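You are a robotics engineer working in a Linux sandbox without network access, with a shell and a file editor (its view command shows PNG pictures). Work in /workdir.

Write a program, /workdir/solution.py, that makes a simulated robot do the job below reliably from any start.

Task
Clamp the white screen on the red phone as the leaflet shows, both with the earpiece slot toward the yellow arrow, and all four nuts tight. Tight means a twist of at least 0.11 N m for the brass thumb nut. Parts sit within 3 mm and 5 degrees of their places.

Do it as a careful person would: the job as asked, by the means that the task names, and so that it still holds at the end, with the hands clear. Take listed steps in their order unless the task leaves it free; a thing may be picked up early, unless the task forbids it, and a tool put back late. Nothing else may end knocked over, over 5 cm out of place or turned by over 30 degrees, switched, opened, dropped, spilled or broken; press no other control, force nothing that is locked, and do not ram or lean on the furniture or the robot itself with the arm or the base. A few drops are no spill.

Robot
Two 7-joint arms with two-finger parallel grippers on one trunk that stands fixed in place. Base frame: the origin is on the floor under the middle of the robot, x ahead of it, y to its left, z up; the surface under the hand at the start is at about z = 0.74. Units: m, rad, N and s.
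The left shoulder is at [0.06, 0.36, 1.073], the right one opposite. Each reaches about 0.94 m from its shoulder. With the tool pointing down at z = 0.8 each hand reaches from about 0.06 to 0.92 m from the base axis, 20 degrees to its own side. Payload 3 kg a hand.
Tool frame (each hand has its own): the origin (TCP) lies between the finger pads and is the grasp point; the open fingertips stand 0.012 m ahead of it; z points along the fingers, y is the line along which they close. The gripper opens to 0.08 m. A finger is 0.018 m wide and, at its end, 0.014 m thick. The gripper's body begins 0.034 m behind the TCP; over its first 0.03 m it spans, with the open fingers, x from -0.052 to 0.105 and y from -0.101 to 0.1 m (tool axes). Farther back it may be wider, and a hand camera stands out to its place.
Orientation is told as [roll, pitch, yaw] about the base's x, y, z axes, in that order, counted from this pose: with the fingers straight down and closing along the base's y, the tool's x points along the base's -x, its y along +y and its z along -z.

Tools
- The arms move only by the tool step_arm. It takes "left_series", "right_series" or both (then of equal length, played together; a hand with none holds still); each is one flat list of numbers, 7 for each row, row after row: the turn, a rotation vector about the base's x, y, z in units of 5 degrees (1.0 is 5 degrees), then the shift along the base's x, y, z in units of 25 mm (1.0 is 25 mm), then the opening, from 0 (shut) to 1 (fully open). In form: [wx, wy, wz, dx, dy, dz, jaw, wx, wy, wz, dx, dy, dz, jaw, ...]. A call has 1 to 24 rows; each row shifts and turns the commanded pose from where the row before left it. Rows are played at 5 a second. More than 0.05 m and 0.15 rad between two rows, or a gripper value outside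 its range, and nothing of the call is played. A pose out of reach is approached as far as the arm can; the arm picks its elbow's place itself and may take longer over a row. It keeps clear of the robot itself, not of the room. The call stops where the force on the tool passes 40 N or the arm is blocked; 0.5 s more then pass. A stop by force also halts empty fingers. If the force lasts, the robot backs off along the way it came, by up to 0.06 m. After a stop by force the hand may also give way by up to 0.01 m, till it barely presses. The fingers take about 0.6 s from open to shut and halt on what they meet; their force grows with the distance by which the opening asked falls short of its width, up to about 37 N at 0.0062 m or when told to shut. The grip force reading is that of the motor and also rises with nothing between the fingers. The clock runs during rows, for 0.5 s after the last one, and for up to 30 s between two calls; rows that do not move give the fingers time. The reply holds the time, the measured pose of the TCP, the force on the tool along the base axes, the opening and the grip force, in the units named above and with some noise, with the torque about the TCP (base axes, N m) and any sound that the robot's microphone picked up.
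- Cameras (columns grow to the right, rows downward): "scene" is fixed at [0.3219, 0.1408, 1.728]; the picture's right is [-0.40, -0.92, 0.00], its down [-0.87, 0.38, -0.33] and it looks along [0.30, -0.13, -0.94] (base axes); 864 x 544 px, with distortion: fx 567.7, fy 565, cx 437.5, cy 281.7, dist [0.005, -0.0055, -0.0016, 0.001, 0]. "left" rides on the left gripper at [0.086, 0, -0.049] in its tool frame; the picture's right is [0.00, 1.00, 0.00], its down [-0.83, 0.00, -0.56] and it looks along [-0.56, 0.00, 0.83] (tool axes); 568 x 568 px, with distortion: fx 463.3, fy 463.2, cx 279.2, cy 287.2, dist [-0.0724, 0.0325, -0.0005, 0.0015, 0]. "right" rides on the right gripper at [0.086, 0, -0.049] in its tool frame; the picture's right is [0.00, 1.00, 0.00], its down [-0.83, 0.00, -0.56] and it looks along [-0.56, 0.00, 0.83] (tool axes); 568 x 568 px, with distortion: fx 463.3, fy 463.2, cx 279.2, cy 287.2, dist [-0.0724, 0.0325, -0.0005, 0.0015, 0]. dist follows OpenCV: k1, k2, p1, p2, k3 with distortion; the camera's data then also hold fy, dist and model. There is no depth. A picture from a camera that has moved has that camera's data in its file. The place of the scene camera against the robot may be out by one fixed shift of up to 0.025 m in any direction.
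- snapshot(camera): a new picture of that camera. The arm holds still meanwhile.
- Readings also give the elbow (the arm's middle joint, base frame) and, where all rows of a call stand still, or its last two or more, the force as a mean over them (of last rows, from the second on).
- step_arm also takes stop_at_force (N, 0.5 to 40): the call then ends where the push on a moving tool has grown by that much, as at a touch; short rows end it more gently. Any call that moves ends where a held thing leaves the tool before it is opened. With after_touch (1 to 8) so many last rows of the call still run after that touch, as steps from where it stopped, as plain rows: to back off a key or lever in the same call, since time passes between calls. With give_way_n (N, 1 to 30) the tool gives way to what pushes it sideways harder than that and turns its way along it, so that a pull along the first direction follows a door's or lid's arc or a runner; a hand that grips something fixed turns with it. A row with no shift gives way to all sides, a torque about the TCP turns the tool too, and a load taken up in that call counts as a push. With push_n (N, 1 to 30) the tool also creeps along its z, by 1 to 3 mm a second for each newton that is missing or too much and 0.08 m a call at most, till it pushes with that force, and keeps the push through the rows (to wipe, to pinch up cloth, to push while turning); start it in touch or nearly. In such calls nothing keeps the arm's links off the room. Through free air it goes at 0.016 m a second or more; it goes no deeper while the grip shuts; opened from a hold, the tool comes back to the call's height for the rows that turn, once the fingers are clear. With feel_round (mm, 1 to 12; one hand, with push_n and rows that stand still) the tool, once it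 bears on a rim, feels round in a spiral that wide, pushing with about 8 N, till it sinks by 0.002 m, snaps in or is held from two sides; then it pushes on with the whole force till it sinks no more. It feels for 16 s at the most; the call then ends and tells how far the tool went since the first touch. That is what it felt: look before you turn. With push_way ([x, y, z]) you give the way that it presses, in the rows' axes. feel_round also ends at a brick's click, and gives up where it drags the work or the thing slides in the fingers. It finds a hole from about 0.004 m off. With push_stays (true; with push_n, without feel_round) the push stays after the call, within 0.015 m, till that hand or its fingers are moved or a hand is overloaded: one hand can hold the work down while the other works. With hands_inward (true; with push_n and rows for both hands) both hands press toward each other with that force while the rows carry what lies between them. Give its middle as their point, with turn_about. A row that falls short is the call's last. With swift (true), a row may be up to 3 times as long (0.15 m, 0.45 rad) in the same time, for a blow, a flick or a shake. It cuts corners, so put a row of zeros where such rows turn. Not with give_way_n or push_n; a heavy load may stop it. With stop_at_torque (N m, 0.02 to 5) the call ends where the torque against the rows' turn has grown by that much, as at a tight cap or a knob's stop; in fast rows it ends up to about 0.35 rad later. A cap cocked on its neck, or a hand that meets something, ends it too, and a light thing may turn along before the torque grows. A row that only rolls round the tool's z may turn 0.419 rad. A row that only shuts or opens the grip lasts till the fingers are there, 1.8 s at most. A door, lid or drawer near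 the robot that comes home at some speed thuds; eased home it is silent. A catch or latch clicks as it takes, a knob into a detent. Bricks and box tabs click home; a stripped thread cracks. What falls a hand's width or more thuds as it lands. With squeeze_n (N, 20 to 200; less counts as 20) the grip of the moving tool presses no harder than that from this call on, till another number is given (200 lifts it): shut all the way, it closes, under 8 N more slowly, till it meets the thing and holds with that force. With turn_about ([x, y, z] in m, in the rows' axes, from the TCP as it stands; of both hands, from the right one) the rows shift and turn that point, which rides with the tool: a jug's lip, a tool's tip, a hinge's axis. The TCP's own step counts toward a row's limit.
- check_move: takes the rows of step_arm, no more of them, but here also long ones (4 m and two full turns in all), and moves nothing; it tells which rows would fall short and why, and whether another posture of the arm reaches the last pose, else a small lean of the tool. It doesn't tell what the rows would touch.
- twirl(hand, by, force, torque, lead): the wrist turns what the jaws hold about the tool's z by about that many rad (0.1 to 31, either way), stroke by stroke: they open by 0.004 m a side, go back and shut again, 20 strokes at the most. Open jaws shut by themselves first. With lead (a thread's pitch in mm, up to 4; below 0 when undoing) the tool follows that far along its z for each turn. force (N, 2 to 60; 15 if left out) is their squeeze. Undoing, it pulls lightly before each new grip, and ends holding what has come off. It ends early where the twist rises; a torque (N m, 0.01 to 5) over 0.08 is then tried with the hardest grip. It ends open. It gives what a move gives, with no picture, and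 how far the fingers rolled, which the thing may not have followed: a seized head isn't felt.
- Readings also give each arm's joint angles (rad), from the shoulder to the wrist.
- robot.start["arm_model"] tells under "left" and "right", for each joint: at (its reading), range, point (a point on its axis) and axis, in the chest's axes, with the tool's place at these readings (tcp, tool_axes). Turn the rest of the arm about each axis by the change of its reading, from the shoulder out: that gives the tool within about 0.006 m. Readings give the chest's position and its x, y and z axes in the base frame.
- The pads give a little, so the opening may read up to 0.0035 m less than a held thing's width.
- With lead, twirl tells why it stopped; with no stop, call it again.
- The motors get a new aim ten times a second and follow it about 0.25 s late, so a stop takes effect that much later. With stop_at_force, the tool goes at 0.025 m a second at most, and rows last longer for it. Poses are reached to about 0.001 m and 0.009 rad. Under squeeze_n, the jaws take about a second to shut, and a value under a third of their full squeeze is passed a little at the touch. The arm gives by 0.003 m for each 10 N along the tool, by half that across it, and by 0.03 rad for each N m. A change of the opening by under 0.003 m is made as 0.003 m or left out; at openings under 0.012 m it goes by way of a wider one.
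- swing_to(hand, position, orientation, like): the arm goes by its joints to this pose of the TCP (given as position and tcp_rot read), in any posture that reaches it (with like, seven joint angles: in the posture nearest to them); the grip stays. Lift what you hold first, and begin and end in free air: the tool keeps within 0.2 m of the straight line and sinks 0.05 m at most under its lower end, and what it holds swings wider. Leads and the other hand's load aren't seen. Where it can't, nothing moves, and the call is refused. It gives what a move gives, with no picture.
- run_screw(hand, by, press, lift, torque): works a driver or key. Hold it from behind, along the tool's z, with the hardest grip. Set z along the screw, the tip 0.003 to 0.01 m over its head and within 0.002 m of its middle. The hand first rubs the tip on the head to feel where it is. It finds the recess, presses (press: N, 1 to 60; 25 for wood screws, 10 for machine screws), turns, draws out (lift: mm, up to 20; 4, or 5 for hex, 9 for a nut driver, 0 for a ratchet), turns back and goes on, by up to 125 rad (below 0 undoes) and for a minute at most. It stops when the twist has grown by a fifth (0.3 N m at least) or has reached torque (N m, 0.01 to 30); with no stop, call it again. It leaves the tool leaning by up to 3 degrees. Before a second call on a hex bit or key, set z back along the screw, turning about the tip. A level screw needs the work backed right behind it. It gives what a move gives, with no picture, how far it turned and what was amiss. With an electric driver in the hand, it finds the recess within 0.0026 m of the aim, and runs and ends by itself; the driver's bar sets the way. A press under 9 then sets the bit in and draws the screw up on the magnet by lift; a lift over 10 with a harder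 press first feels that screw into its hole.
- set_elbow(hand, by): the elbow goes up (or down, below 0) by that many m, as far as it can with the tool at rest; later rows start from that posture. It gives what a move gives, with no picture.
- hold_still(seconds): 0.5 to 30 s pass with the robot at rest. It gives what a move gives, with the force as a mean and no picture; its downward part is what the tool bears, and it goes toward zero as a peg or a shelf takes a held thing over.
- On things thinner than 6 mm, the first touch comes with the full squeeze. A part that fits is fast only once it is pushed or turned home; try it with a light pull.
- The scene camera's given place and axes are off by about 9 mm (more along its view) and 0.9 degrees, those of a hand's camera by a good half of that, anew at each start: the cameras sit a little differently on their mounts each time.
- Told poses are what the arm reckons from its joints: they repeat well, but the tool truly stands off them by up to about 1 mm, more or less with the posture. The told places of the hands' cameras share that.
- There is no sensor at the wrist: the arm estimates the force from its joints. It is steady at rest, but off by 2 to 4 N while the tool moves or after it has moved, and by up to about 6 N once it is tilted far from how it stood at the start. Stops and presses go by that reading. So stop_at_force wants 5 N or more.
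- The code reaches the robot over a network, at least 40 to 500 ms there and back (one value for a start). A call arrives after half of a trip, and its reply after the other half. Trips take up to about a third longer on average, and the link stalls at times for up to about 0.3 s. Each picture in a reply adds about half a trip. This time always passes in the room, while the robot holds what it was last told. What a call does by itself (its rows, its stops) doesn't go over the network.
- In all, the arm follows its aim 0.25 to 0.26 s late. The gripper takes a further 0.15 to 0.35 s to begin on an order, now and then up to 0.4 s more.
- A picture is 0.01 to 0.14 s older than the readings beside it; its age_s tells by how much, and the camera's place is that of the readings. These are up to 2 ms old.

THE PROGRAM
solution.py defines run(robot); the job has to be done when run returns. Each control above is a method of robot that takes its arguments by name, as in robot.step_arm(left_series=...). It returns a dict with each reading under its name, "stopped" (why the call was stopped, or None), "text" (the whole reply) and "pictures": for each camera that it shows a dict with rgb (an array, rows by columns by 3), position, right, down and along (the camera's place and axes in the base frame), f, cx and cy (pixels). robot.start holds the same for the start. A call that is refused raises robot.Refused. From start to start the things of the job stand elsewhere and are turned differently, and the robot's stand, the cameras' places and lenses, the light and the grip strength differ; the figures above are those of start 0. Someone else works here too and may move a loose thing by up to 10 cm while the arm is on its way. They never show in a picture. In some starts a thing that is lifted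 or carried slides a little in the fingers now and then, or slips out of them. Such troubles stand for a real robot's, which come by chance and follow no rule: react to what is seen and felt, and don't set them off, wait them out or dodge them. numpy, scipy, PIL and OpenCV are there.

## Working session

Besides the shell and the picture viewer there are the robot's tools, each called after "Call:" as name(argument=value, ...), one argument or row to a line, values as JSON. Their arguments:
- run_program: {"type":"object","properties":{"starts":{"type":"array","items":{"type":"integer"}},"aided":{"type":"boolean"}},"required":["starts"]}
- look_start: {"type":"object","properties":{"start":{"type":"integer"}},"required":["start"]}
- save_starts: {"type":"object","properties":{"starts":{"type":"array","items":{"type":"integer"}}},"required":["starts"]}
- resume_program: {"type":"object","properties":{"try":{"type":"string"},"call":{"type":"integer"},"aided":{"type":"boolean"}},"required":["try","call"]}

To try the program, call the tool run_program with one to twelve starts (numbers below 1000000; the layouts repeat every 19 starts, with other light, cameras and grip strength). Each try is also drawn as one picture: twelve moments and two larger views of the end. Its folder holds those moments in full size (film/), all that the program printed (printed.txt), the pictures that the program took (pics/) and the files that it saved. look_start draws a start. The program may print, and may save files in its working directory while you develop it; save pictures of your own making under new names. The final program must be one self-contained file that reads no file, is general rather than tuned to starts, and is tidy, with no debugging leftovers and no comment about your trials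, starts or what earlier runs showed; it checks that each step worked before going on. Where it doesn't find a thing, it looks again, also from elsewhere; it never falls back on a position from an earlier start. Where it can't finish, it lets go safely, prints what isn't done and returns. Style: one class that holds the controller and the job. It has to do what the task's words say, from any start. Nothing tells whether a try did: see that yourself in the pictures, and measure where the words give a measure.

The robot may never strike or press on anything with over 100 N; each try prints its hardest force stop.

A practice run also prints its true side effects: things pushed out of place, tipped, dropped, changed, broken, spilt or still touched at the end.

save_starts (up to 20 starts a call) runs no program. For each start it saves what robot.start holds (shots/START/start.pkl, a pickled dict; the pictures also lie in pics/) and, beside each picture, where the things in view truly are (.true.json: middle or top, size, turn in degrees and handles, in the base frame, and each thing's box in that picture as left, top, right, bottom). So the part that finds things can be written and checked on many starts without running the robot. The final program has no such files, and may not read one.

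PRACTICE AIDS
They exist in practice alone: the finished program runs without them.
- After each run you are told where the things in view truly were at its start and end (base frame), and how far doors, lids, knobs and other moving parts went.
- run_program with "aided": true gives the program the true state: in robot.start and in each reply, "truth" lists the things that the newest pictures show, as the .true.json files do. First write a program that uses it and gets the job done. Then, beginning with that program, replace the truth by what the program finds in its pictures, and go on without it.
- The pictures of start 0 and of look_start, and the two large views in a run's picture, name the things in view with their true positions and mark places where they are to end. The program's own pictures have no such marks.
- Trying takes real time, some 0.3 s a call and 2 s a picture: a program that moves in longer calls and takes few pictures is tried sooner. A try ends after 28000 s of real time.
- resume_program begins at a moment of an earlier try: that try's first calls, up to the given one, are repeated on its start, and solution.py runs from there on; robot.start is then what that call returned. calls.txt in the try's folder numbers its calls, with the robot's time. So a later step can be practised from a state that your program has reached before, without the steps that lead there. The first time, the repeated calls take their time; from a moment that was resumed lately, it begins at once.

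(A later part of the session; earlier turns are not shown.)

View /workdir/dev/m1.png

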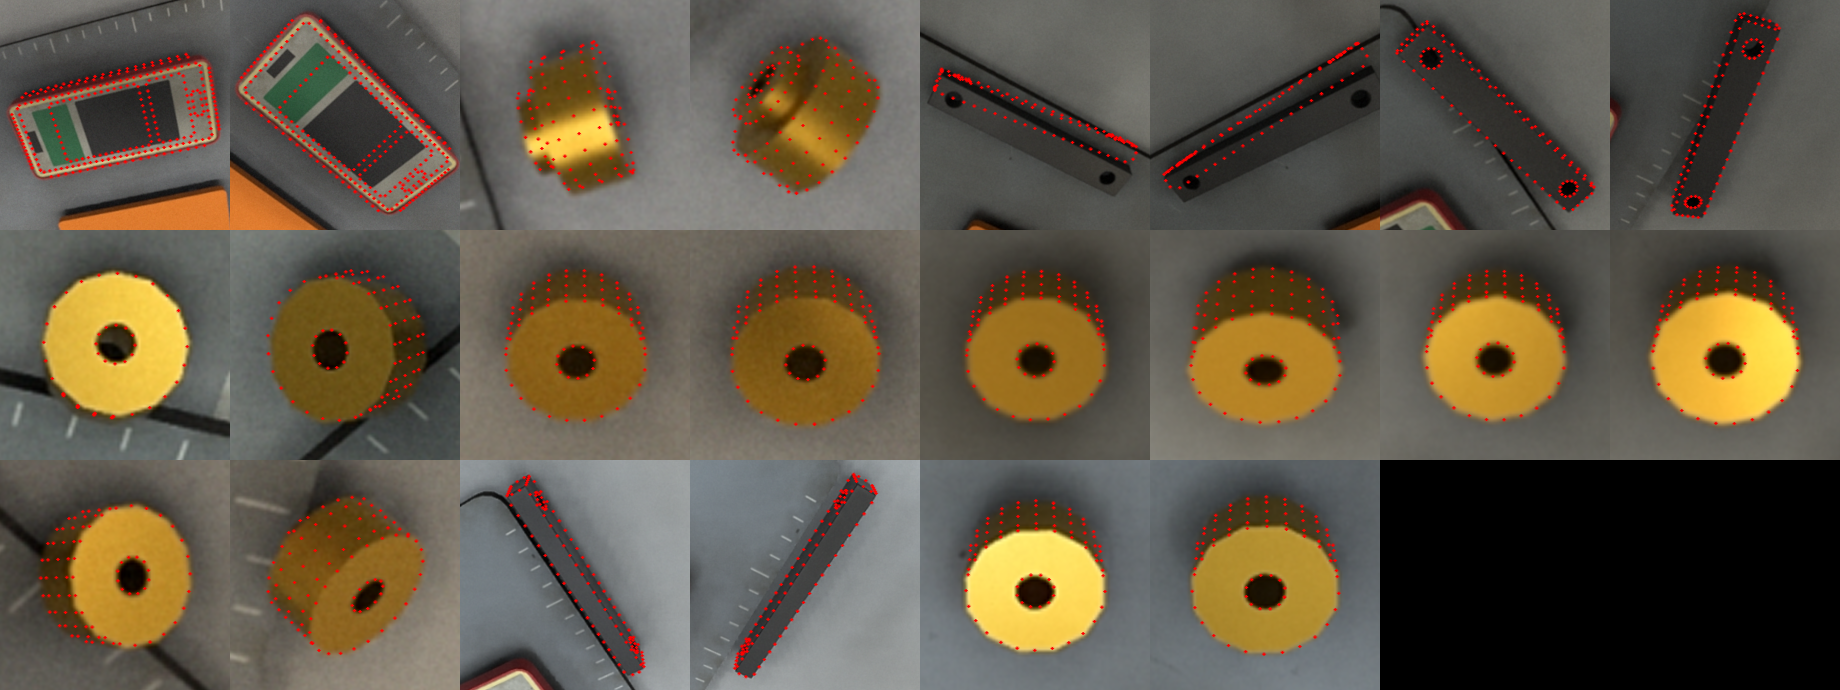

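```bash
cd /workdir/dev/src; wc -l *; cat a_head.py a2_shapes.py b_motion.py
```

```text
   55 a2_shapes.py
  182 a_head.py
  213 b_motion.py
   38 c_view.py
   84 d_fit.py
   54 e_spot.py
  201 f_measure.py
  165 g_plan.py
  338 h_job.py
 1330 total
"""Clamp the white screen on the red phone, as the leaflet shows.

The layers go into the clamp in the leaflet's order, the two bars go over the
studs, and the four thumb nuts are run down and then tightened crosswise.
Every place comes from the cameras. Poses are 4 x 4 matrices in the base frame;
a box is a pose with its half sizes. The clamp's own frame has x along the
yellow arrow and z up from the top of the work board.
"""
from functools import partial
from itertools import product
from types import SimpleNamespace

import cv2
import numpy as np
from scipy.spatial.transform import Rotation

# The robot. SIDE is the sign of each arm's y.
SIDE = {"left": 1, "right": -1}
SHOULDER = np.array([0.06, 0.36, 1.073])
ARM_LENGTH, WRIST_BACK, WRIST_ASIDE = 0.7194, 0.207, 0.088
WRIST_MIDDLE, WRIST_RANGE = 0.785, 2.5
TIP, FULL_GAP = 0.012, 0.08
UP = np.array([0.0, 0.0, 1.0])
DOWN = np.diag([-1.0, 1.0, -1.0, 1.0])
# Gripper body, its plug, the camera and the flange: x, y and z limits in the tool frame.
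HAND = [(-0.030, 0.030, -0.103, 0.103, -0.100, -0.032),
        (-0.054, 0.000, -0.022, 0.022, -0.100, -0.033),
        (0.000, 0.106, -0.022, 0.022, -0.120, -0.033),
        (-0.052, 0.052, -0.052, 0.052, -0.250, -0.100)]

# The parts: x along the length (toward the earpiece), z up.
LAYERS = ("green pad", "phone", "screen", "orange pad", "plate")
SIZE = {"green pad": (0.124, 0.058, 0.005), "phone": (0.124, 0.058, 0.008),
        "screen": (0.121, 0.055, 0.003), "orange pad": (0.124, 0.058, 0.005),
        "plate": (0.124, 0.058, 0.008), "bar": (0.104, 0.016, 0.009),
        "nut": (0.0236, 0.0236, 0.015), "clamp": (0.180, 0.112, 0.014),
        "rest": (0.085, 0.050, 0.008)}
GENTLE = ("green pad", "phone", "screen", "orange pad")
COUNT = {**dict.fromkeys(LAYERS, 1), "bar": 2, "nut": 4}
COLLAR_RADIUS, COLLAR_HEIGHT = 0.007, 0.004
# Rectangles printed on a part's top: from x, to x, half width.
MARKINGS = {"phone": [(-0.0369, 0.0195, 0.0206), (0.0246, 0.0467, 0.0207), (0.0493, 0.0546, 0.008),
                      (-0.0571, 0.0571, 0.0245)],
            "screen": [(-0.0453, 0.0445, 0.0243)]}
# How a thing looks against the grey bench: nested rectangles, each given by its inset and
# its colour as (brightness, red over green, green over blue), in logarithms.
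LOOKS = {"clamp": [(0, 0, (0.0, -0.3, -0.4))],
         "green pad": [(0, 0, (0.0, -0.6, 0.45))],
         "orange pad": [(0, 0, (0.0, 0.6, 0.85))],
         "phone": [(0, 0, (0.0, 0.6, 0.2)), (0.003, 0.003, (0.45, 0.1, 0.25)),
                   (0.018, 0.008, (-0.1, -0.1, 0.1))],
         "screen": [(0, 0, (0.45, 0, 0)), (0.0155, 0.0035, (-0.8, 0, 0))],
         "plate": [(0, 0, (0.35, 0, 0))],
         "bar": [(0, 0, (-0.55, 0, 0))],
         "nut": [(0, 0, (0.0, 0.2, 0.9))]}
# What tells a thing's front end: its place along x, and the colour that it has more of.
FRONT_MARK = {"clamp": (0.079, (0, 1, 1)), "phone": (0.052, (-1, 0, 0)), "screen": (0.0525, (-1, 0, 0))}
TO_TINTS = np.array([[1 / 3, 1, 0], [1 / 3, -1, 1], [1 / 3, 0, -1]], "f4")

# The fixture, in the clamp's frame.
TABLE_HEIGHT, BOARD_THICKNESS = 0.74, 0.006
BOARD = (-0.34, 0.34, -0.17, 0.35, -0.1, 0.0)
TABLE = (-2.0, 2.0, -2.0, 2.0, -0.1, -BOARD_THICKNESS)
NEXT_STATION = (0.44, 0.9, -0.15, 0.5, -0.1, 0.09)
STUDS = [(-0.036, -0.042), (0.036, 0.042), (0.036, -0.042), (-0.036, 0.042)]
SHOULDER_TOP, STUD_TOP, GUIDE_TOP = 0.042, 0.062, 0.038
STACK_TOP = SIZE["clamp"][2] + sum(SIZE[kind][2] for kind in LAYERS)
LEAFLET_FOOT, LEAFLET_HALF_WIDTH, LEAFLET_SLANT, LEAFLET_LEAN = 0.1525, 0.21, 0.282, 0.35

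# The thread: a nut set on its stud sinks to THREAD_START, then runs down by LEAD mm a turn.
THREAD_START, LEAD = 0.057, 1.0
SNUG, TIGHT = 0.06, 0.22

# The share of an outline that pictures must bear out.
SURE, LIKELY = 0.48, 0.33


def pose(position=(0, 0, 0), turn=(0, 0, 0)):
    """Poses from positions and rotation vectors (one or many)."""
    position, turn = np.broadcast_arrays(np.array(position, float), np.array(turn, float))
    out = np.zeros(position.shape[:-1] + (4, 4))
    out[..., :3, :3] = Rotation.from_rotvec(turn.copy()).as_matrix()
    out[..., :3, 3] = position
    out[..., 3, 3] = 1
    return out


def heading(yaw, pitch=0.0, roll=0.0):
    """Tool orientations, counted from fingers down and closing along y."""
    angles = np.stack(np.broadcast_arrays(roll, pitch, yaw), -1)
    return pose(turn=Rotation.from_euler("xyz", angles).as_rotvec()) @ DOWN


def shifted(poses, by):
    out = poses.copy()
    out[..., :3, 3] += by
    return out


def carried(frame, points):
    """Points of a frame, in the frame's parent."""
    return np.asarray(points) @ frame[:3, :3].T + frame[:3, 3]


def turn_of(poses):
    return Rotation.from_matrix(poses[..., :3, :3]).as_rotvec()


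def length(vectors):
    return np.linalg.norm(vectors, axis=-1)


def unit(vectors):
    return vectors / np.maximum(length(vectors), 1e-9)[..., None]


def dot(a, b):
    return np.sum(a * b, -1)


def angle_between(a, b):
    return np.arccos(np.clip(dot(unit(a), unit(b)), -1, 1))


def swing(a, b):
    """The shortest rotation vector that takes direction a to direction b."""
    return unit(np.cross(a, b)) * angle_between(a, b)[..., None]


def wrapped(angle):
    return (angle + np.pi) % (2 * np.pi) - np.pi


def block(limits, frame=np.eye(4)):
    """A box from its x, y and z limits in a frame."""
    low, high = np.reshape(limits, (3, 2)).T
    return frame @ pose((low + high) / 2), (high - low) / 2


def separation(pose_a, half_a, pose_b, half_b):
    """Gaps between pairs of boxes along their best separating axis; below 0 they overlap."""
    r = pose_a[:, :3, :3].transpose(0, 2, 1) @ pose_b[:, :3, :3]
    t = np.einsum("nji,nj->ni", pose_a[:, :3, :3], pose_b[:, :3, 3] - pose_a[:, :3, 3])
    q = np.abs(r)
    faces_a = np.abs(t) - half_a - np.einsum("nij,nj->ni", q, half_b)
    faces_b = np.abs(np.einsum("ni,nij->nj", t, r)) - half_b - np.einsum("ni,nij->nj", half_a, q)
    i, j = [1, 2, 0], [2, 0, 1]
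    edges = (np.abs(t[:, j, None] * r[:, i] - t[:, i, None] * r[:, j])
             - half_a[:, i, None] * q[:, j] - half_a[:, j, None] * q[:, i]
             - half_b[:, None, i] * q[:, :, j] - half_b[:, None, j] * q[:, :, i])
    edges = np.where(q < 0.999, edges / np.sqrt(np.maximum(1 - r * r, 1e-3)), -1.0)
    return np.max([faces_a.max(1), faces_b.max(1), edges.max((1, 2))], 0)


def room(poses, half, boxes, enough=0.03):
    """The least gap between a box at each of the poses and the other boxes."""
    others, halves = np.array([b[0] for b in boxes]), np.array([b[1] for b in boxes])
    half = np.broadcast_to(half, (len(poses), 3))
    extent = np.einsum("nij,nj->ni", np.abs(poses[:, :3, :3]), half)
    extents = np.einsum("nij,nj->ni", np.abs(others[:, :3, :3]), halves)
    apart = np.abs(poses[:, None, :3, 3] - others[:, :3, 3]) - extent[:, None] - extents
    a, b = np.nonzero(apart.max(2) < enough)
    out = np.full(len(poses), enough)
    np.minimum.at(out, a, separation(poses[a], half[a], others[b], halves[b]))
    return out


def blocked(origin, points, boxes):
    """Whether a box lies on each line from the origin to the points."""
    ways = points - origin
    directions = unit(ways)
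    hit = np.zeros(len(points), bool)
    for frame, half in boxes:
        middle = frame[:3, 3] - origin
        near = np.flatnonzero(middle @ middle - (directions @ middle) ** 2 < half @ half)
        start, way = -middle @ frame[:3, :3], ways[near] @ frame[:3, :3] + 1e-12
        one, two = (-half - start) / way, (half - start) / way
        enter, leave = np.minimum(one, two).max(1), np.maximum(one, two).min(1)
        hit[near] |= (enter < leave) & (enter < 1) & (leave > 0)
    return hit


def outline(kind):
    """Points on a thing's edges, each with its tangent and the normals of its two faces."""
    rows = []
    half = np.array(SIZE[kind]) / 2

    def line(a, b, one=UP, two=UP, spacing=0.005):
        a, b = np.array(a, float), np.array(b, float)
        count = max(int(length(b - a) / spacing), 2)
        rows.extend((a + (b - a) * (i + 0.5) / count, unit(b - a), one, two) for i in range(count))

    def polygon(corners, z):
        for a, b in zip(corners, corners[1:] + corners[:1]):
            line((*a, z), (*b, z), spacing=0.004)

    def ring(centre, radius, face, count, wall=True):
        for angle in np.arange(count) * 2 * np.pi / count:
            out = np.array([np.cos(angle), np.sin(angle), 0])
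            rows.append((centre + radius * out, np.cross(UP, out), face * UP, out if wall else face * UP))

    def wall(centre, radius, heights):
        for angle, z in product(np.arange(24) * np.pi / 12, heights):
            one, out, two = (np.array([np.cos(a), np.sin(a), 0]) for a in angle + np.array([-1, 0, 1]) * np.pi / 24)
            rows.append((centre + radius * out + z * UP, UP, one, two))

    if kind == "nut":
        waist = COLLAR_HEIGHT - half[2]
        ring(half[2] * UP, half[0], 1, 24)
        ring(waist * UP, half[0], -1, 24)
        wall(0 * UP, half[0], np.linspace(waist + 0.002, half[2] - 0.002, 3))
        ring(-half[2] * UP, COLLAR_RADIUS, -1, 16)
        wall(0 * UP, COLLAR_RADIUS, (waist - 0.002,))
        for face in (1, -1):
            ring(face * half[2] * UP, 0.0032, face, 12, wall=False)
        return np.array(rows)

    middle = half[2] * UP if kind == "clamp" else 0 * UP
    rounded = 0.001 if kind == "bar" else 0.008
    axes = np.eye(3)
    for run, one, two in ((0, 1, 2), (1, 0, 2), (2, 0, 1))[:3 if kind == "bar" else 2]:
        for a, b in product((-1, 1), repeat=2):
            centre = middle + a * half[one] * axes[one] + b * half[two] * axes[two]
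            way = (half[run] - rounded) * axes[run]
            line(centre - way, centre + way, a * axes[one], b * axes[two], 0.005 if run == 0 else 0.0025)
    if kind == "bar":
        for x, face in product((-0.042, 0.042), (1, -1)):
            ring(np.array([x, 0, face * half[2]]), 0.004, face, 12, wall=False)
    if kind == "clamp":
        polygon([(0.0738, 0.0137), (0.0738, -0.0137), (0.0868, 0.0)], 2 * half[2])
        for x, y in STUDS:
            ring(np.array([x, y, SHOULDER_TOP]), 0.0065, 1, 16, wall=False)
    for x0, x1, y in MARKINGS.get(kind, ()):
        polygon([(x0, -y), (x1, -y), (x1, y), (x0, y)], half[2])
    return np.array(rows)


class ScreenClampJob:
    """The controller and the job."""

    def __init__(self, robot):
        self.robot = robot
        self.state = robot.start
        self.hand = None
        self.aim = {hand: self.tool(hand) for hand in SIDE}
        self.gap = dict.fromkeys(SIDE, FULL_GAP)
        self.mount = {hand: np.linalg.inv(self.tool(hand))
                      @ self.told_place(robot.start["pictures"][hand]) for hand in SIDE}
        self.lens = {camera: np.eye(4) for camera in (*SIDE, "scene")}
        self.outlines = {kind: outline(kind) for kind in LOOKS}
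        self.clamp = None
        self.clamp_for = {}
        self.leaflet = pose((0, LEAFLET_FOOT, 0))
        self.parts = []
        self.rests = []
        self.held = None

    # ---------------------------------------------------------------- the room

    def floor(self):
        return [block(BOARD, self.clamp), block(TABLE, self.clamp)]

    @staticmethod
    def floor_height(points):
        """The height of the bare bench under points of the clamp's frame."""
        x, y = points[..., 0], points[..., 1]
        return np.where((x > BOARD[0]) & (x < BOARD[1]) & (y > BOARD[2]) & (y < BOARD[3]), 0, -BOARD_THICKNESS)

    def leaflet_boxes(self):
        foot = self.clamp @ self.leaflet
        wide = LEAFLET_HALF_WIDTH + 0.004
        span = 2 * LEAFLET_SLANT * np.sin(LEAFLET_LEAN)
        return [block((-wide, wide, -0.002, 0.05, 0, LEAFLET_SLANT + 0.005),
                      foot @ pose(turn=(-LEAFLET_LEAN, 0, 0))),
                block((-wide, wide, -0.05, 0.002, 0, LEAFLET_SLANT + 0.005),
                      foot @ pose((0, span, 0), (LEAFLET_LEAN, 0, 0)))]

    def clamp_boxes(self):
        limits = [(-0.09, 0.09, -0.056, 0.056, 0, SIZE["clamp"][2])]
        for x, y in STUDS:
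            limits.append((x - 0.0065, x + 0.0065, y - 0.0065, y + 0.0065, 0, SHOULDER_TOP))
            limits.append((x - 0.003, x + 0.003, y - 0.003, y + 0.003, 0, STUD_TOP))
            for xs, ys in (((0.0626, 0.0676), (0.0203, 0.0296)), ((0.0533, 0.0626), (0.0296, 0.0346))):
                limits.append((*np.sort(np.sign(x) * np.array(xs)),
                               *np.sort(np.sign(y) * np.array(ys)), 0, GUIDE_TOP))
        return [block(limit, self.clamp) for limit in limits]

    def part_box(self, part, margin=0.0):
        """A part's box; the poses of parts are kept in the clamp's frame."""
        return self.clamp @ part.pose, np.array(SIZE[part.kind]) / 2 + margin

    def part_boxes(self, but=None, margin=0.0):
        return [self.part_box(part, margin) for part in self.parts
                if part is not but and part is not self.held and part.pose is not None]

    def screens(self, but=None):
        """What hides things from a camera, or must not be taken for them."""
        return self.leaflet_boxes() + self.clamp_boxes() + self.part_boxes(but, 0.004)

    def obstacles(self, but=None):
        rests = [(self.clamp @ rest, np.array(SIZE["rest"]) / 2) for rest in self.rests]
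        return (self.floor() + self.leaflet_boxes() + self.clamp_boxes() + rests
                + self.part_boxes(but) + [block(NEXT_STATION, self.clamp)])

    # ----------------------------------------------------------------- the arms

    def tool(self, hand=None):
        """The measured pose of a hand's tool."""
        hand = hand or self.hand
        roll, pitch, yaw = self.state[hand + "_tcp_rot"]
        return shifted(heading(yaw, pitch, roll), self.state[hand + "_position"])

    def reading(self, name):
        return np.array(self.state[f"{self.hand}_{name}"])

    @staticmethod
    def posture(hand, tools):
        """For tool poses: the wrist's place, the reach to spare, the yaw, the lean and the last joint."""
        shoulder = SHOULDER * (1, SIDE[hand], 1)
        axis = tools[..., :3, 2]
        flange = tools[..., :3, 3] - WRIST_BACK * axis - shoulder
        wrist = flange - WRIST_ASIDE * unit(flange - axis * dot(flange, axis)[..., None])
        lean = swing(-UP, axis)
        upright = pose(turn=-lean) @ tools @ DOWN
        middle = np.arctan2(flange[..., 1], flange[..., 0]) - SIDE[hand] * WRIST_MIDDLE
        twist = wrapped(np.arctan2(upright[..., 1, 0], upright[..., 0, 0]) - middle)
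        return SimpleNamespace(wrist=wrist + shoulder, spare=ARM_LENGTH - length(wrist),
                               yaw=middle + twist, lean=lean, twist=twist)

    def reaches(self, hand, tools, spare=0.002):
        arm = self.posture(hand, tools)
        return (arm.spare > spare) & (np.abs(arm.twist) < WRIST_RANGE)

    @staticmethod
    def fingers(tools, gap):
        """The boxes of the two finger tips and then of the two finger roots."""
        return [(tools @ pose(np.multiply.outer(side * (gap + thick) / 2, (0, 1, 0)) + (0, 0, (back + front) / 2)),
                 np.array([wide, thick, front - back]) / 2)
                for wide, thick, back, front in ((0.018, 0.014, -0.008, TIP), (0.022, 0.026, -0.034, -0.008))
                for side in (-1, 1)]

    def hand_room(self, hand, tools, gap, boxes):
        """The least gap to the boxes at each tool pose: that of the finger tips and that of the rest."""
        solids = self.fingers(tools, gap) + [(tools @ frame, half) for frame, half in map(block, HAND)]
        solids.append((pose(self.posture(hand, tools).wrist), np.full(3, 0.06)))
        gaps = [room(frames, half, boxes) for frames, half in solids]
        return np.min(gaps[:2], 0), np.min(gaps[2:], 0)

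    def between(self, hand, start, end, step):
        """Tool poses from start to end, turning the way that the wrist can."""
        one, two = self.posture(hand, start), self.posture(hand, end)
        turn = abs(two.yaw - one.yaw) + length(two.lean - one.lean)
        count = int(max(length(end[:3, 3] - start[:3, 3]) / step, turn / 0.13)) + 1
        share = np.arange(1, count + 1)[:, None] / count
        place = start[:3, 3] + share * (end[:3, 3] - start[:3, 3])
        return (pose(place, one.lean + share * (two.lean - one.lean))
                @ heading(one.yaw + share[:, 0] * (two.yaw - one.yaw)))

    def along(self, hand, corners, step):
        return np.concatenate([self.between(hand, a, b, step) for a, b in zip(corners, corners[1:])])

    def play(self, tools, **options):
        """Send the working hand through the poses; returns why it stopped, or None."""
        hand = self.hand
        for first in range(0, len(tools), 24):
            after = tools[first:first + 24]
            before = np.concatenate([self.aim[hand][None], after[:-1]])
            rows = np.column_stack([turn_of(after @ np.linalg.inv(before)) / np.radians(5),
                                    (after[:, :3, 3] - before[:, :3, 3]) / 0.025,
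                                    np.full(len(after), self.gap[hand] / FULL_GAP)])
            self.state = self.robot.step_arm(**{hand + "_series": rows.ravel().tolist()}, **options)
            self.aim[hand] = after[-1]
            if self.state["stopped"] or self.miss(after[-1]) > 0.0025:
                self.aim[hand] = self.tool()
            if self.state["stopped"]:
                return self.state["stopped"]
        return None

    def miss(self, goal):
        """How far the tool is from a pose, with its turn counted at 5 cm."""
        tool = self.tool()
        return max(length(tool[:3, 3] - goal[:3, 3]), 0.05 * length(turn_of(tool @ np.linalg.inv(goal))))

    def move(self, *corners, step=0.035, **options):
        return self.play(self.along(self.hand, [self.aim[self.hand], *corners], step), **options)

    def free_move(self, *corners, step=0.035):
        """A move that must meet nothing."""
        for _ in range(3):
            stopped = self.move(*corners, step=step)
            if stopped:
                raise RuntimeError(f"the {self.hand} arm stopped: {stopped}")
            if self.miss(corners[-1]) < 0.0025:
                return
            corners = corners[-1:]
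        raise RuntimeError(f"the {self.hand} arm fell short")

    def settle(self, goal):
        """Work the last fraction of a millimetre off."""
        for _ in range(4):
            if self.miss(goal) < 0.0004:
                return
            tool, aim = self.tool(), self.aim[self.hand]
            aim = pose(aim[:3, 3] + 0.6 * (goal[:3, 3] - tool[:3, 3]),
                       0.6 * turn_of(goal @ np.linalg.inv(tool))) @ pose(turn=turn_of(aim))
            self.play(np.array([aim, aim]))
            self.aim[self.hand] = goal

    def set_gap(self, gap, **options):
        self.gap[self.hand] = min(gap, FULL_GAP)
        return self.play(np.array([self.aim[self.hand]] * 2), **options)

    def travel(self, goal):
        """Go up, across and down to the goal, by the lowest way that is clear."""
        hand, start, boxes = self.hand, self.aim[self.hand], self.obstacles()
        best = None
        for height, back in product((0.09, 0.11, 0.14, 0.2), (0.0, 0.06, 0.14)):
            ends = [shifted(end, UP * max(self.clamp[2, 3] + height - end[2, 3], 0)) for end in (start, goal)]
            pulled = [shifted(end, -back * self.clamp[:3, 1]) for end in ends] if back else []
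            corners = [ends[0], *pulled, ends[1]]
            tools = self.along(hand, corners, 0.02)
            clear = np.min(self.hand_room(hand, tools, self.gap[hand], boxes))
            if self.held:
                clear = min(clear, room(tools @ self.held.hold, np.array(SIZE[self.held.kind]) / 2, boxes).min())
            if self.posture(hand, tools).spare.min() < -0.003:
                clear -= 0.02
            if best is None or clear > best[0]:
                best = clear, corners
            if clear > 0.008:
                break
        self.free_move(*best[1], goal)

    def park(self, hand):
        """Take a hand out of the way of the other one and of the scene camera."""
        self.hand = hand
        home = shifted(heading(0.0), (0.42, 0.6 * SIDE[hand], 1.02))
        if self.clamp is None:
            self.free_move(home)
        else:
            self.travel(shifted(heading(0.0), (0.5, 0.3 * SIDE[hand], 0.95)))
            self.free_move(home)
        self.hand = None

    def use(self, hand):
        if self.hand != hand:
            if self.hand:
                self.park(self.hand)
            self.hand = hand
            self.clamp = self.clamp_for.get(hand, self.clamp)
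```

```bash
cd /workdir/dev/src; cat c_view.py d_fit.py e_spot.py
```

```text
    # -------------------------------------------------------------- the cameras

    @staticmethod
    def told_place(shot):
        axes = np.array([shot["right"], shot["down"], shot["along"]]).T
        return pose(shot["position"], Rotation.from_matrix(axes).as_rotvec())

    def picture(self, camera=None):
        camera = camera or self.hand
        shot = self.robot.snapshot(camera=camera)["pictures"][camera]
        view = SimpleNamespace(camera=camera, shot=shot, told=self.told_place(shot), fingers=[],
                               image=np.log(cv2.GaussianBlur(shot["rgb"].astype("f4"), (0, 0), 0.9) + 25))
        if camera in SIDE:
            view.tool = view.told @ np.linalg.inv(self.mount[camera])
            view.fingers = self.fingers(view.tool, self.state[camera + "_finger_gap"])
        return view

    def eye(self, view):
        """Where a picture was truly taken from."""
        return view.told @ self.lens[view.camera]

    def viewpoint(self, hand, target, distance, earlier=(), but=None):
        """A clear tool pose from which the camera sees the target, unlike the earlier ones."""
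        yaw, pitch = np.array(list(product(np.arange(24) * np.pi / 12, (-0.4, -0.15, 0.1, 0.3)))).T
        tools = heading(yaw, pitch)
        tools = shifted(tools, target - tools[:, :3, :3] @ carried(self.mount[hand], (0, 0, distance)))
        eyes = (tools @ self.mount[hand])[:, :3, 3]
        boxes = self.obstacles(but)
        good = self.reaches(hand, tools, 0.02) & (tools[:, 2, 3] > self.clamp[2, 3] + 0.075)
        good &= np.min(self.hand_room(hand, tools, FULL_GAP, boxes), 0) > 0.015
        arm, now = self.posture(hand, tools), self.posture(hand, self.aim[hand])
        cost = 0.15 * np.abs(arm.yaw - now.yaw) + np.abs(pitch - 0.15) + 0.1 * np.abs(arm.twist)
        for offset in ((0.015, 0, 0), (-0.015, 0, 0), (0, 0.015, 0), (0, -0.015, 0)):
            cost += 0.5 * blocked(target + offset + 0.008 * UP, eyes, boxes[2:])
        for view in earlier:
            cost += 4 * np.maximum(0.45 - angle_between(eyes - target, view.told[:3, 3] - target), 0)
        return tools[np.argmin(np.where(good, cost, np.inf))] if good.any() else None

    def pixels(self, view, points):
        eye, shot = self.eye(view), view.shot
        local = (points - eye[:3, 3]) @ eye[:3, :3]
        x, y = np.moveaxis(np.clip(local[..., :2] / np.maximum(local[..., 2:], 1e-3), -1.5, 1.5), -1, 0)
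        k1, k2, p1, p2, k3 = shot.get("dist", np.zeros(5))
        r = x * x + y * y
        gain = 1 + r * (k1 + r * (k2 + r * k3))
        u = shot["f"] * (x * gain + 2 * p1 * x * y + p2 * (r + 2 * x * x)) + shot["cx"]
        v = shot.get("fy", shot["f"]) * (y * gain + p1 * (r + 2 * y * y) + 2 * p2 * x * y) + shot["cy"]
        return u.astype("f4"), v.astype("f4")

    def colours(self, view, points):
        """The picture's log colours at a grid of points; nan outside the picture."""
        return cv2.remap(view.image, *self.pixels(view, points), cv2.INTER_LINEAR, borderValue=(np.nan,) * 3)

    def edges(self, view, kind, place, reach, boxes):
        """For each visible edge point of a thing: how far off the picture shows an edge."""
        eye = self.eye(view)[:3, 3]
        model = self.outlines[kind]
        local = carried(np.linalg.inv(place), eye)
        sight = unit(local - model[:, 0])
        one, two = dot(sight, model[:, 2]), dot(sight, model[:, 3])
        bend = dot(model[:, 2], model[:, 3])
        crease = (np.minimum(one, two) > 0) & (bend < 0.999)
        keep = (np.maximum(one, two) > 0.02) & ~(crease & (bend > 0.5))
        if kind == "nut":
            waist = COLLAR_HEIGHT - SIZE["nut"][2] / 2
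            passes = model[:, 0] + sight * ((waist - model[:, 0, 2]) / np.maximum(sight[:, 2], 1e-3))[:, None]
            keep &= (model[:, 0, 2] > waist - 1e-4) | (length(passes[:, :2]) > SIZE["nut"][0] / 2 + 0.0005)
        points, tangents = carried(place, model[keep, 0]), model[keep, 1] @ place[:3, :3].T
        across = unit(np.cross(points - eye, tangents))
        pixel = length(points - eye) / view.shot["f"]
        span = int(reach / np.median(pixel)) + 3
        steps = np.arange(-span, span + 1)
        profile = self.colours(view, points[:, None] + (steps * pixel[:, None])[..., None] * across[:, None])
        slope = length(profile[:, 2:] - profile[:, :-2])
        seen = np.isfinite(slope[:, span - 3:span + 2]).all(1) & ~blocked(eye, points, view.fingers + boxes)
        slope = np.nan_to_num(slope)
        before, here, after = slope[:, :-2], slope[:, 1:-1], slope[:, 2:]
        clear = (here >= before) * (here > after) * np.maximum(here - 0.02, 0) / (here + 0.08)
        best = np.argmax(clear * np.exp(-0.5 * (steps[2:-2] / (0.7 * span)) ** 2), 1)
        at = np.arange(len(best)), best
        fine = 0.5 * (after[at] - before[at]) / np.maximum(2 * here[at] - before[at] - after[at], 1e-6)
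        return SimpleNamespace(points=points, across=across, pixel=pixel, clear=clear[at],
                               offset=steps[2:-2][best] + np.clip(fine, -0.5, 0.5),
                               weight=np.where(crease[keep], 0.4, 1.0) * seen)

    def fit(self, kind, guess, views, leeway, reaches, boxes, lens_leeway=(1e-7,) * 6):
        """Draw a thing's outline onto the edges in the views; returns its pose and how well it fits.

        The leeway says how far it may turn about, and shift along, its own axes.
        With a lens leeway, the place of the views' camera is corrected as well.
        """
        place, camera = guess, views[0].camera
        stiffness = 1 / np.array([*leeway, *lens_leeway]) ** 2
        for reach in reaches:
            found = [self.edges(view, kind, place, reach, boxes) for view in views]
            slopes = np.vstack([
                np.hstack([sign * np.hstack([np.cross(f.points - frame[:3, 3], f.across) @ frame[:3, :3],
                                             f.across @ frame[:3, :3]])
                           for sign, frame in ((1, place), (-1, self.eye(view)))]) / f.pixel[:, None]
                for f, view in zip(found, views)])
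            offset = np.concatenate([f.offset for f in found])
            weight = np.concatenate([f.weight * f.clear for f in found])
            scale = max(0.3 * reach / np.median(found[0].pixel), 0.7)
            gone = np.linalg.inv(guess) @ place
            lens = self.lens[camera] if max(lens_leeway) > 1e-6 else np.eye(4)
            pull = stiffness * np.concatenate([turn_of(gone), gone[:3, 3], turn_of(lens), lens[:3, 3]])
            step = np.zeros(12)
            for widen in (3, 2, 1, 1):
                trust = weight / (1 + ((offset - slopes @ step) / (widen * scale)) ** 2) / (2 * scale) ** 2
                step = np.linalg.solve(slopes.T @ (slopes * trust[:, None]) + np.diag(stiffness),
                                       slopes.T @ (trust * offset) - pull)
            place = place @ pose(step[3:6], step[:3])
            self.lens[camera] = self.lens[camera] @ pose(step[9:], step[6:9])
        return place, self.support(kind, place, views, boxes)

    def support(self, kind, place, views, boxes):
        """The share of a thing's outline that the views bear out."""
        found = [self.edges(view, kind, place, 0.0006, boxes) for view in views]
        borne = sum(np.sum(f.weight * f.clear * np.exp(-0.5 * (f.offset / (0.8 + 0.0003 / f.pixel)) ** 2))
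                    for f in found)
        return borne / (sum(f.weight.sum() for f in found) + 10)

    def spot(self, view, kind, centre, half, boxes, count=1):
        """Search a level patch for a kind of thing; returns the best (score, pose) pairs."""
        cell = 0.002
        xs, ys = (np.arange(-h, h, cell) for h in half)
        grid = centre + np.stack([*np.meshgrid(xs, ys), np.zeros((len(ys), len(xs)))], -1)
        tints = self.colours(view, grid) @ TO_TINTS
        hidden = blocked(self.eye(view)[:3, 3], grid.reshape(-1, 3), view.fingers + boxes)
        valid = np.isfinite(tints).all(2) & ~hidden.reshape(grid.shape[:2])
        if valid.sum() < 100:
            return []
        stress = np.array([1 if any(tint[0] for *_, tint in LOOKS[kind]) else 0.2, 1, 1], "f4")
        tints = np.where(valid[..., None], tints - np.median(tints[valid], 0), 0).astype("f4") * stress
        if kind == "bar":
            filled = np.where(valid, tints[..., 0], -2).astype("f4")
            tints[..., 0] = -cv2.morphologyEx(filled, cv2.MORPH_BLACKHAT, np.ones((17, 17))) * valid
        size, border = np.array(SIZE[kind][:2]) / 2, 0.009
        extent = int(length(size + border) / cell) + 1
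        x, y = np.meshgrid(*[np.arange(-extent, extent + 1) * cell] * 2)
        best, yaws = np.zeros(valid.shape), np.zeros(valid.shape)
        for yaw in np.arange(1 if kind == "nut" else 24) * np.pi / 24:
            u, v = np.abs(x * np.cos(yaw) + y * np.sin(yaw)), np.abs(y * np.cos(yaw) - x * np.sin(yaw))
            if kind == "nut":
                u = v = np.hypot(x, y)
            window = ((u < size[0] + border) & (v < size[1] + border)).astype("f4")
            pattern = np.zeros(x.shape + (3,), "f4")
            for inset_x, inset_y, tint in LOOKS[kind]:
                pattern[(u < size[0] - inset_x) & (v < size[1] - inset_y)] = tint * stress
            pattern = (pattern - pattern[window > 0].mean(0)) * window[..., None]
            match = sum(cv2.filter2D(tints[..., c], -1, pattern[..., c]) for c in range(3))
            energy = (cv2.filter2D(dot(tints, tints), -1, window)
                      - np.sum(cv2.filter2D(tints, -1, window) ** 2, 2) / window.sum())
            power = np.sum(pattern ** 2)
            score = valid * match / np.sqrt(power * (np.maximum(energy, 0) + 0.04 * power))
            yaws[score > best] = yaw
            best = np.maximum(best, score)
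        found = []
        for _ in range(count):
            at = np.unravel_index(np.argmax(best), best.shape)
            place = pose(grid[at], yaws[at] * UP)
            found.append((best[at], place))
            local = np.abs(carried(np.linalg.inv(place), grid)[..., :2])
            best = best * np.any(local > size + (0.8 * size[0], 0.006), -1)
        return found

    def front_forward(self, kind, place, views):
        """The pose, turned end for end if the views show the thing's front at its back."""
        if kind not in FRONT_MARK:
            return place
        x, tint = FRONT_MARK[kind]
        top = SIZE[kind][2] * (1 if kind == "clamp" else 0.5)
        points = carried(place, [[(end * x, y, top) for y in (-0.003, 0, 0.003)] for end in (1, -1)])
        marks = np.array([self.colours(view, points) @ TO_TINTS @ tint for view in views])
        return place if np.nansum(marks[:, 0] - marks[:, 1]) >= 0 else place @ pose(turn=np.pi * UP)
```

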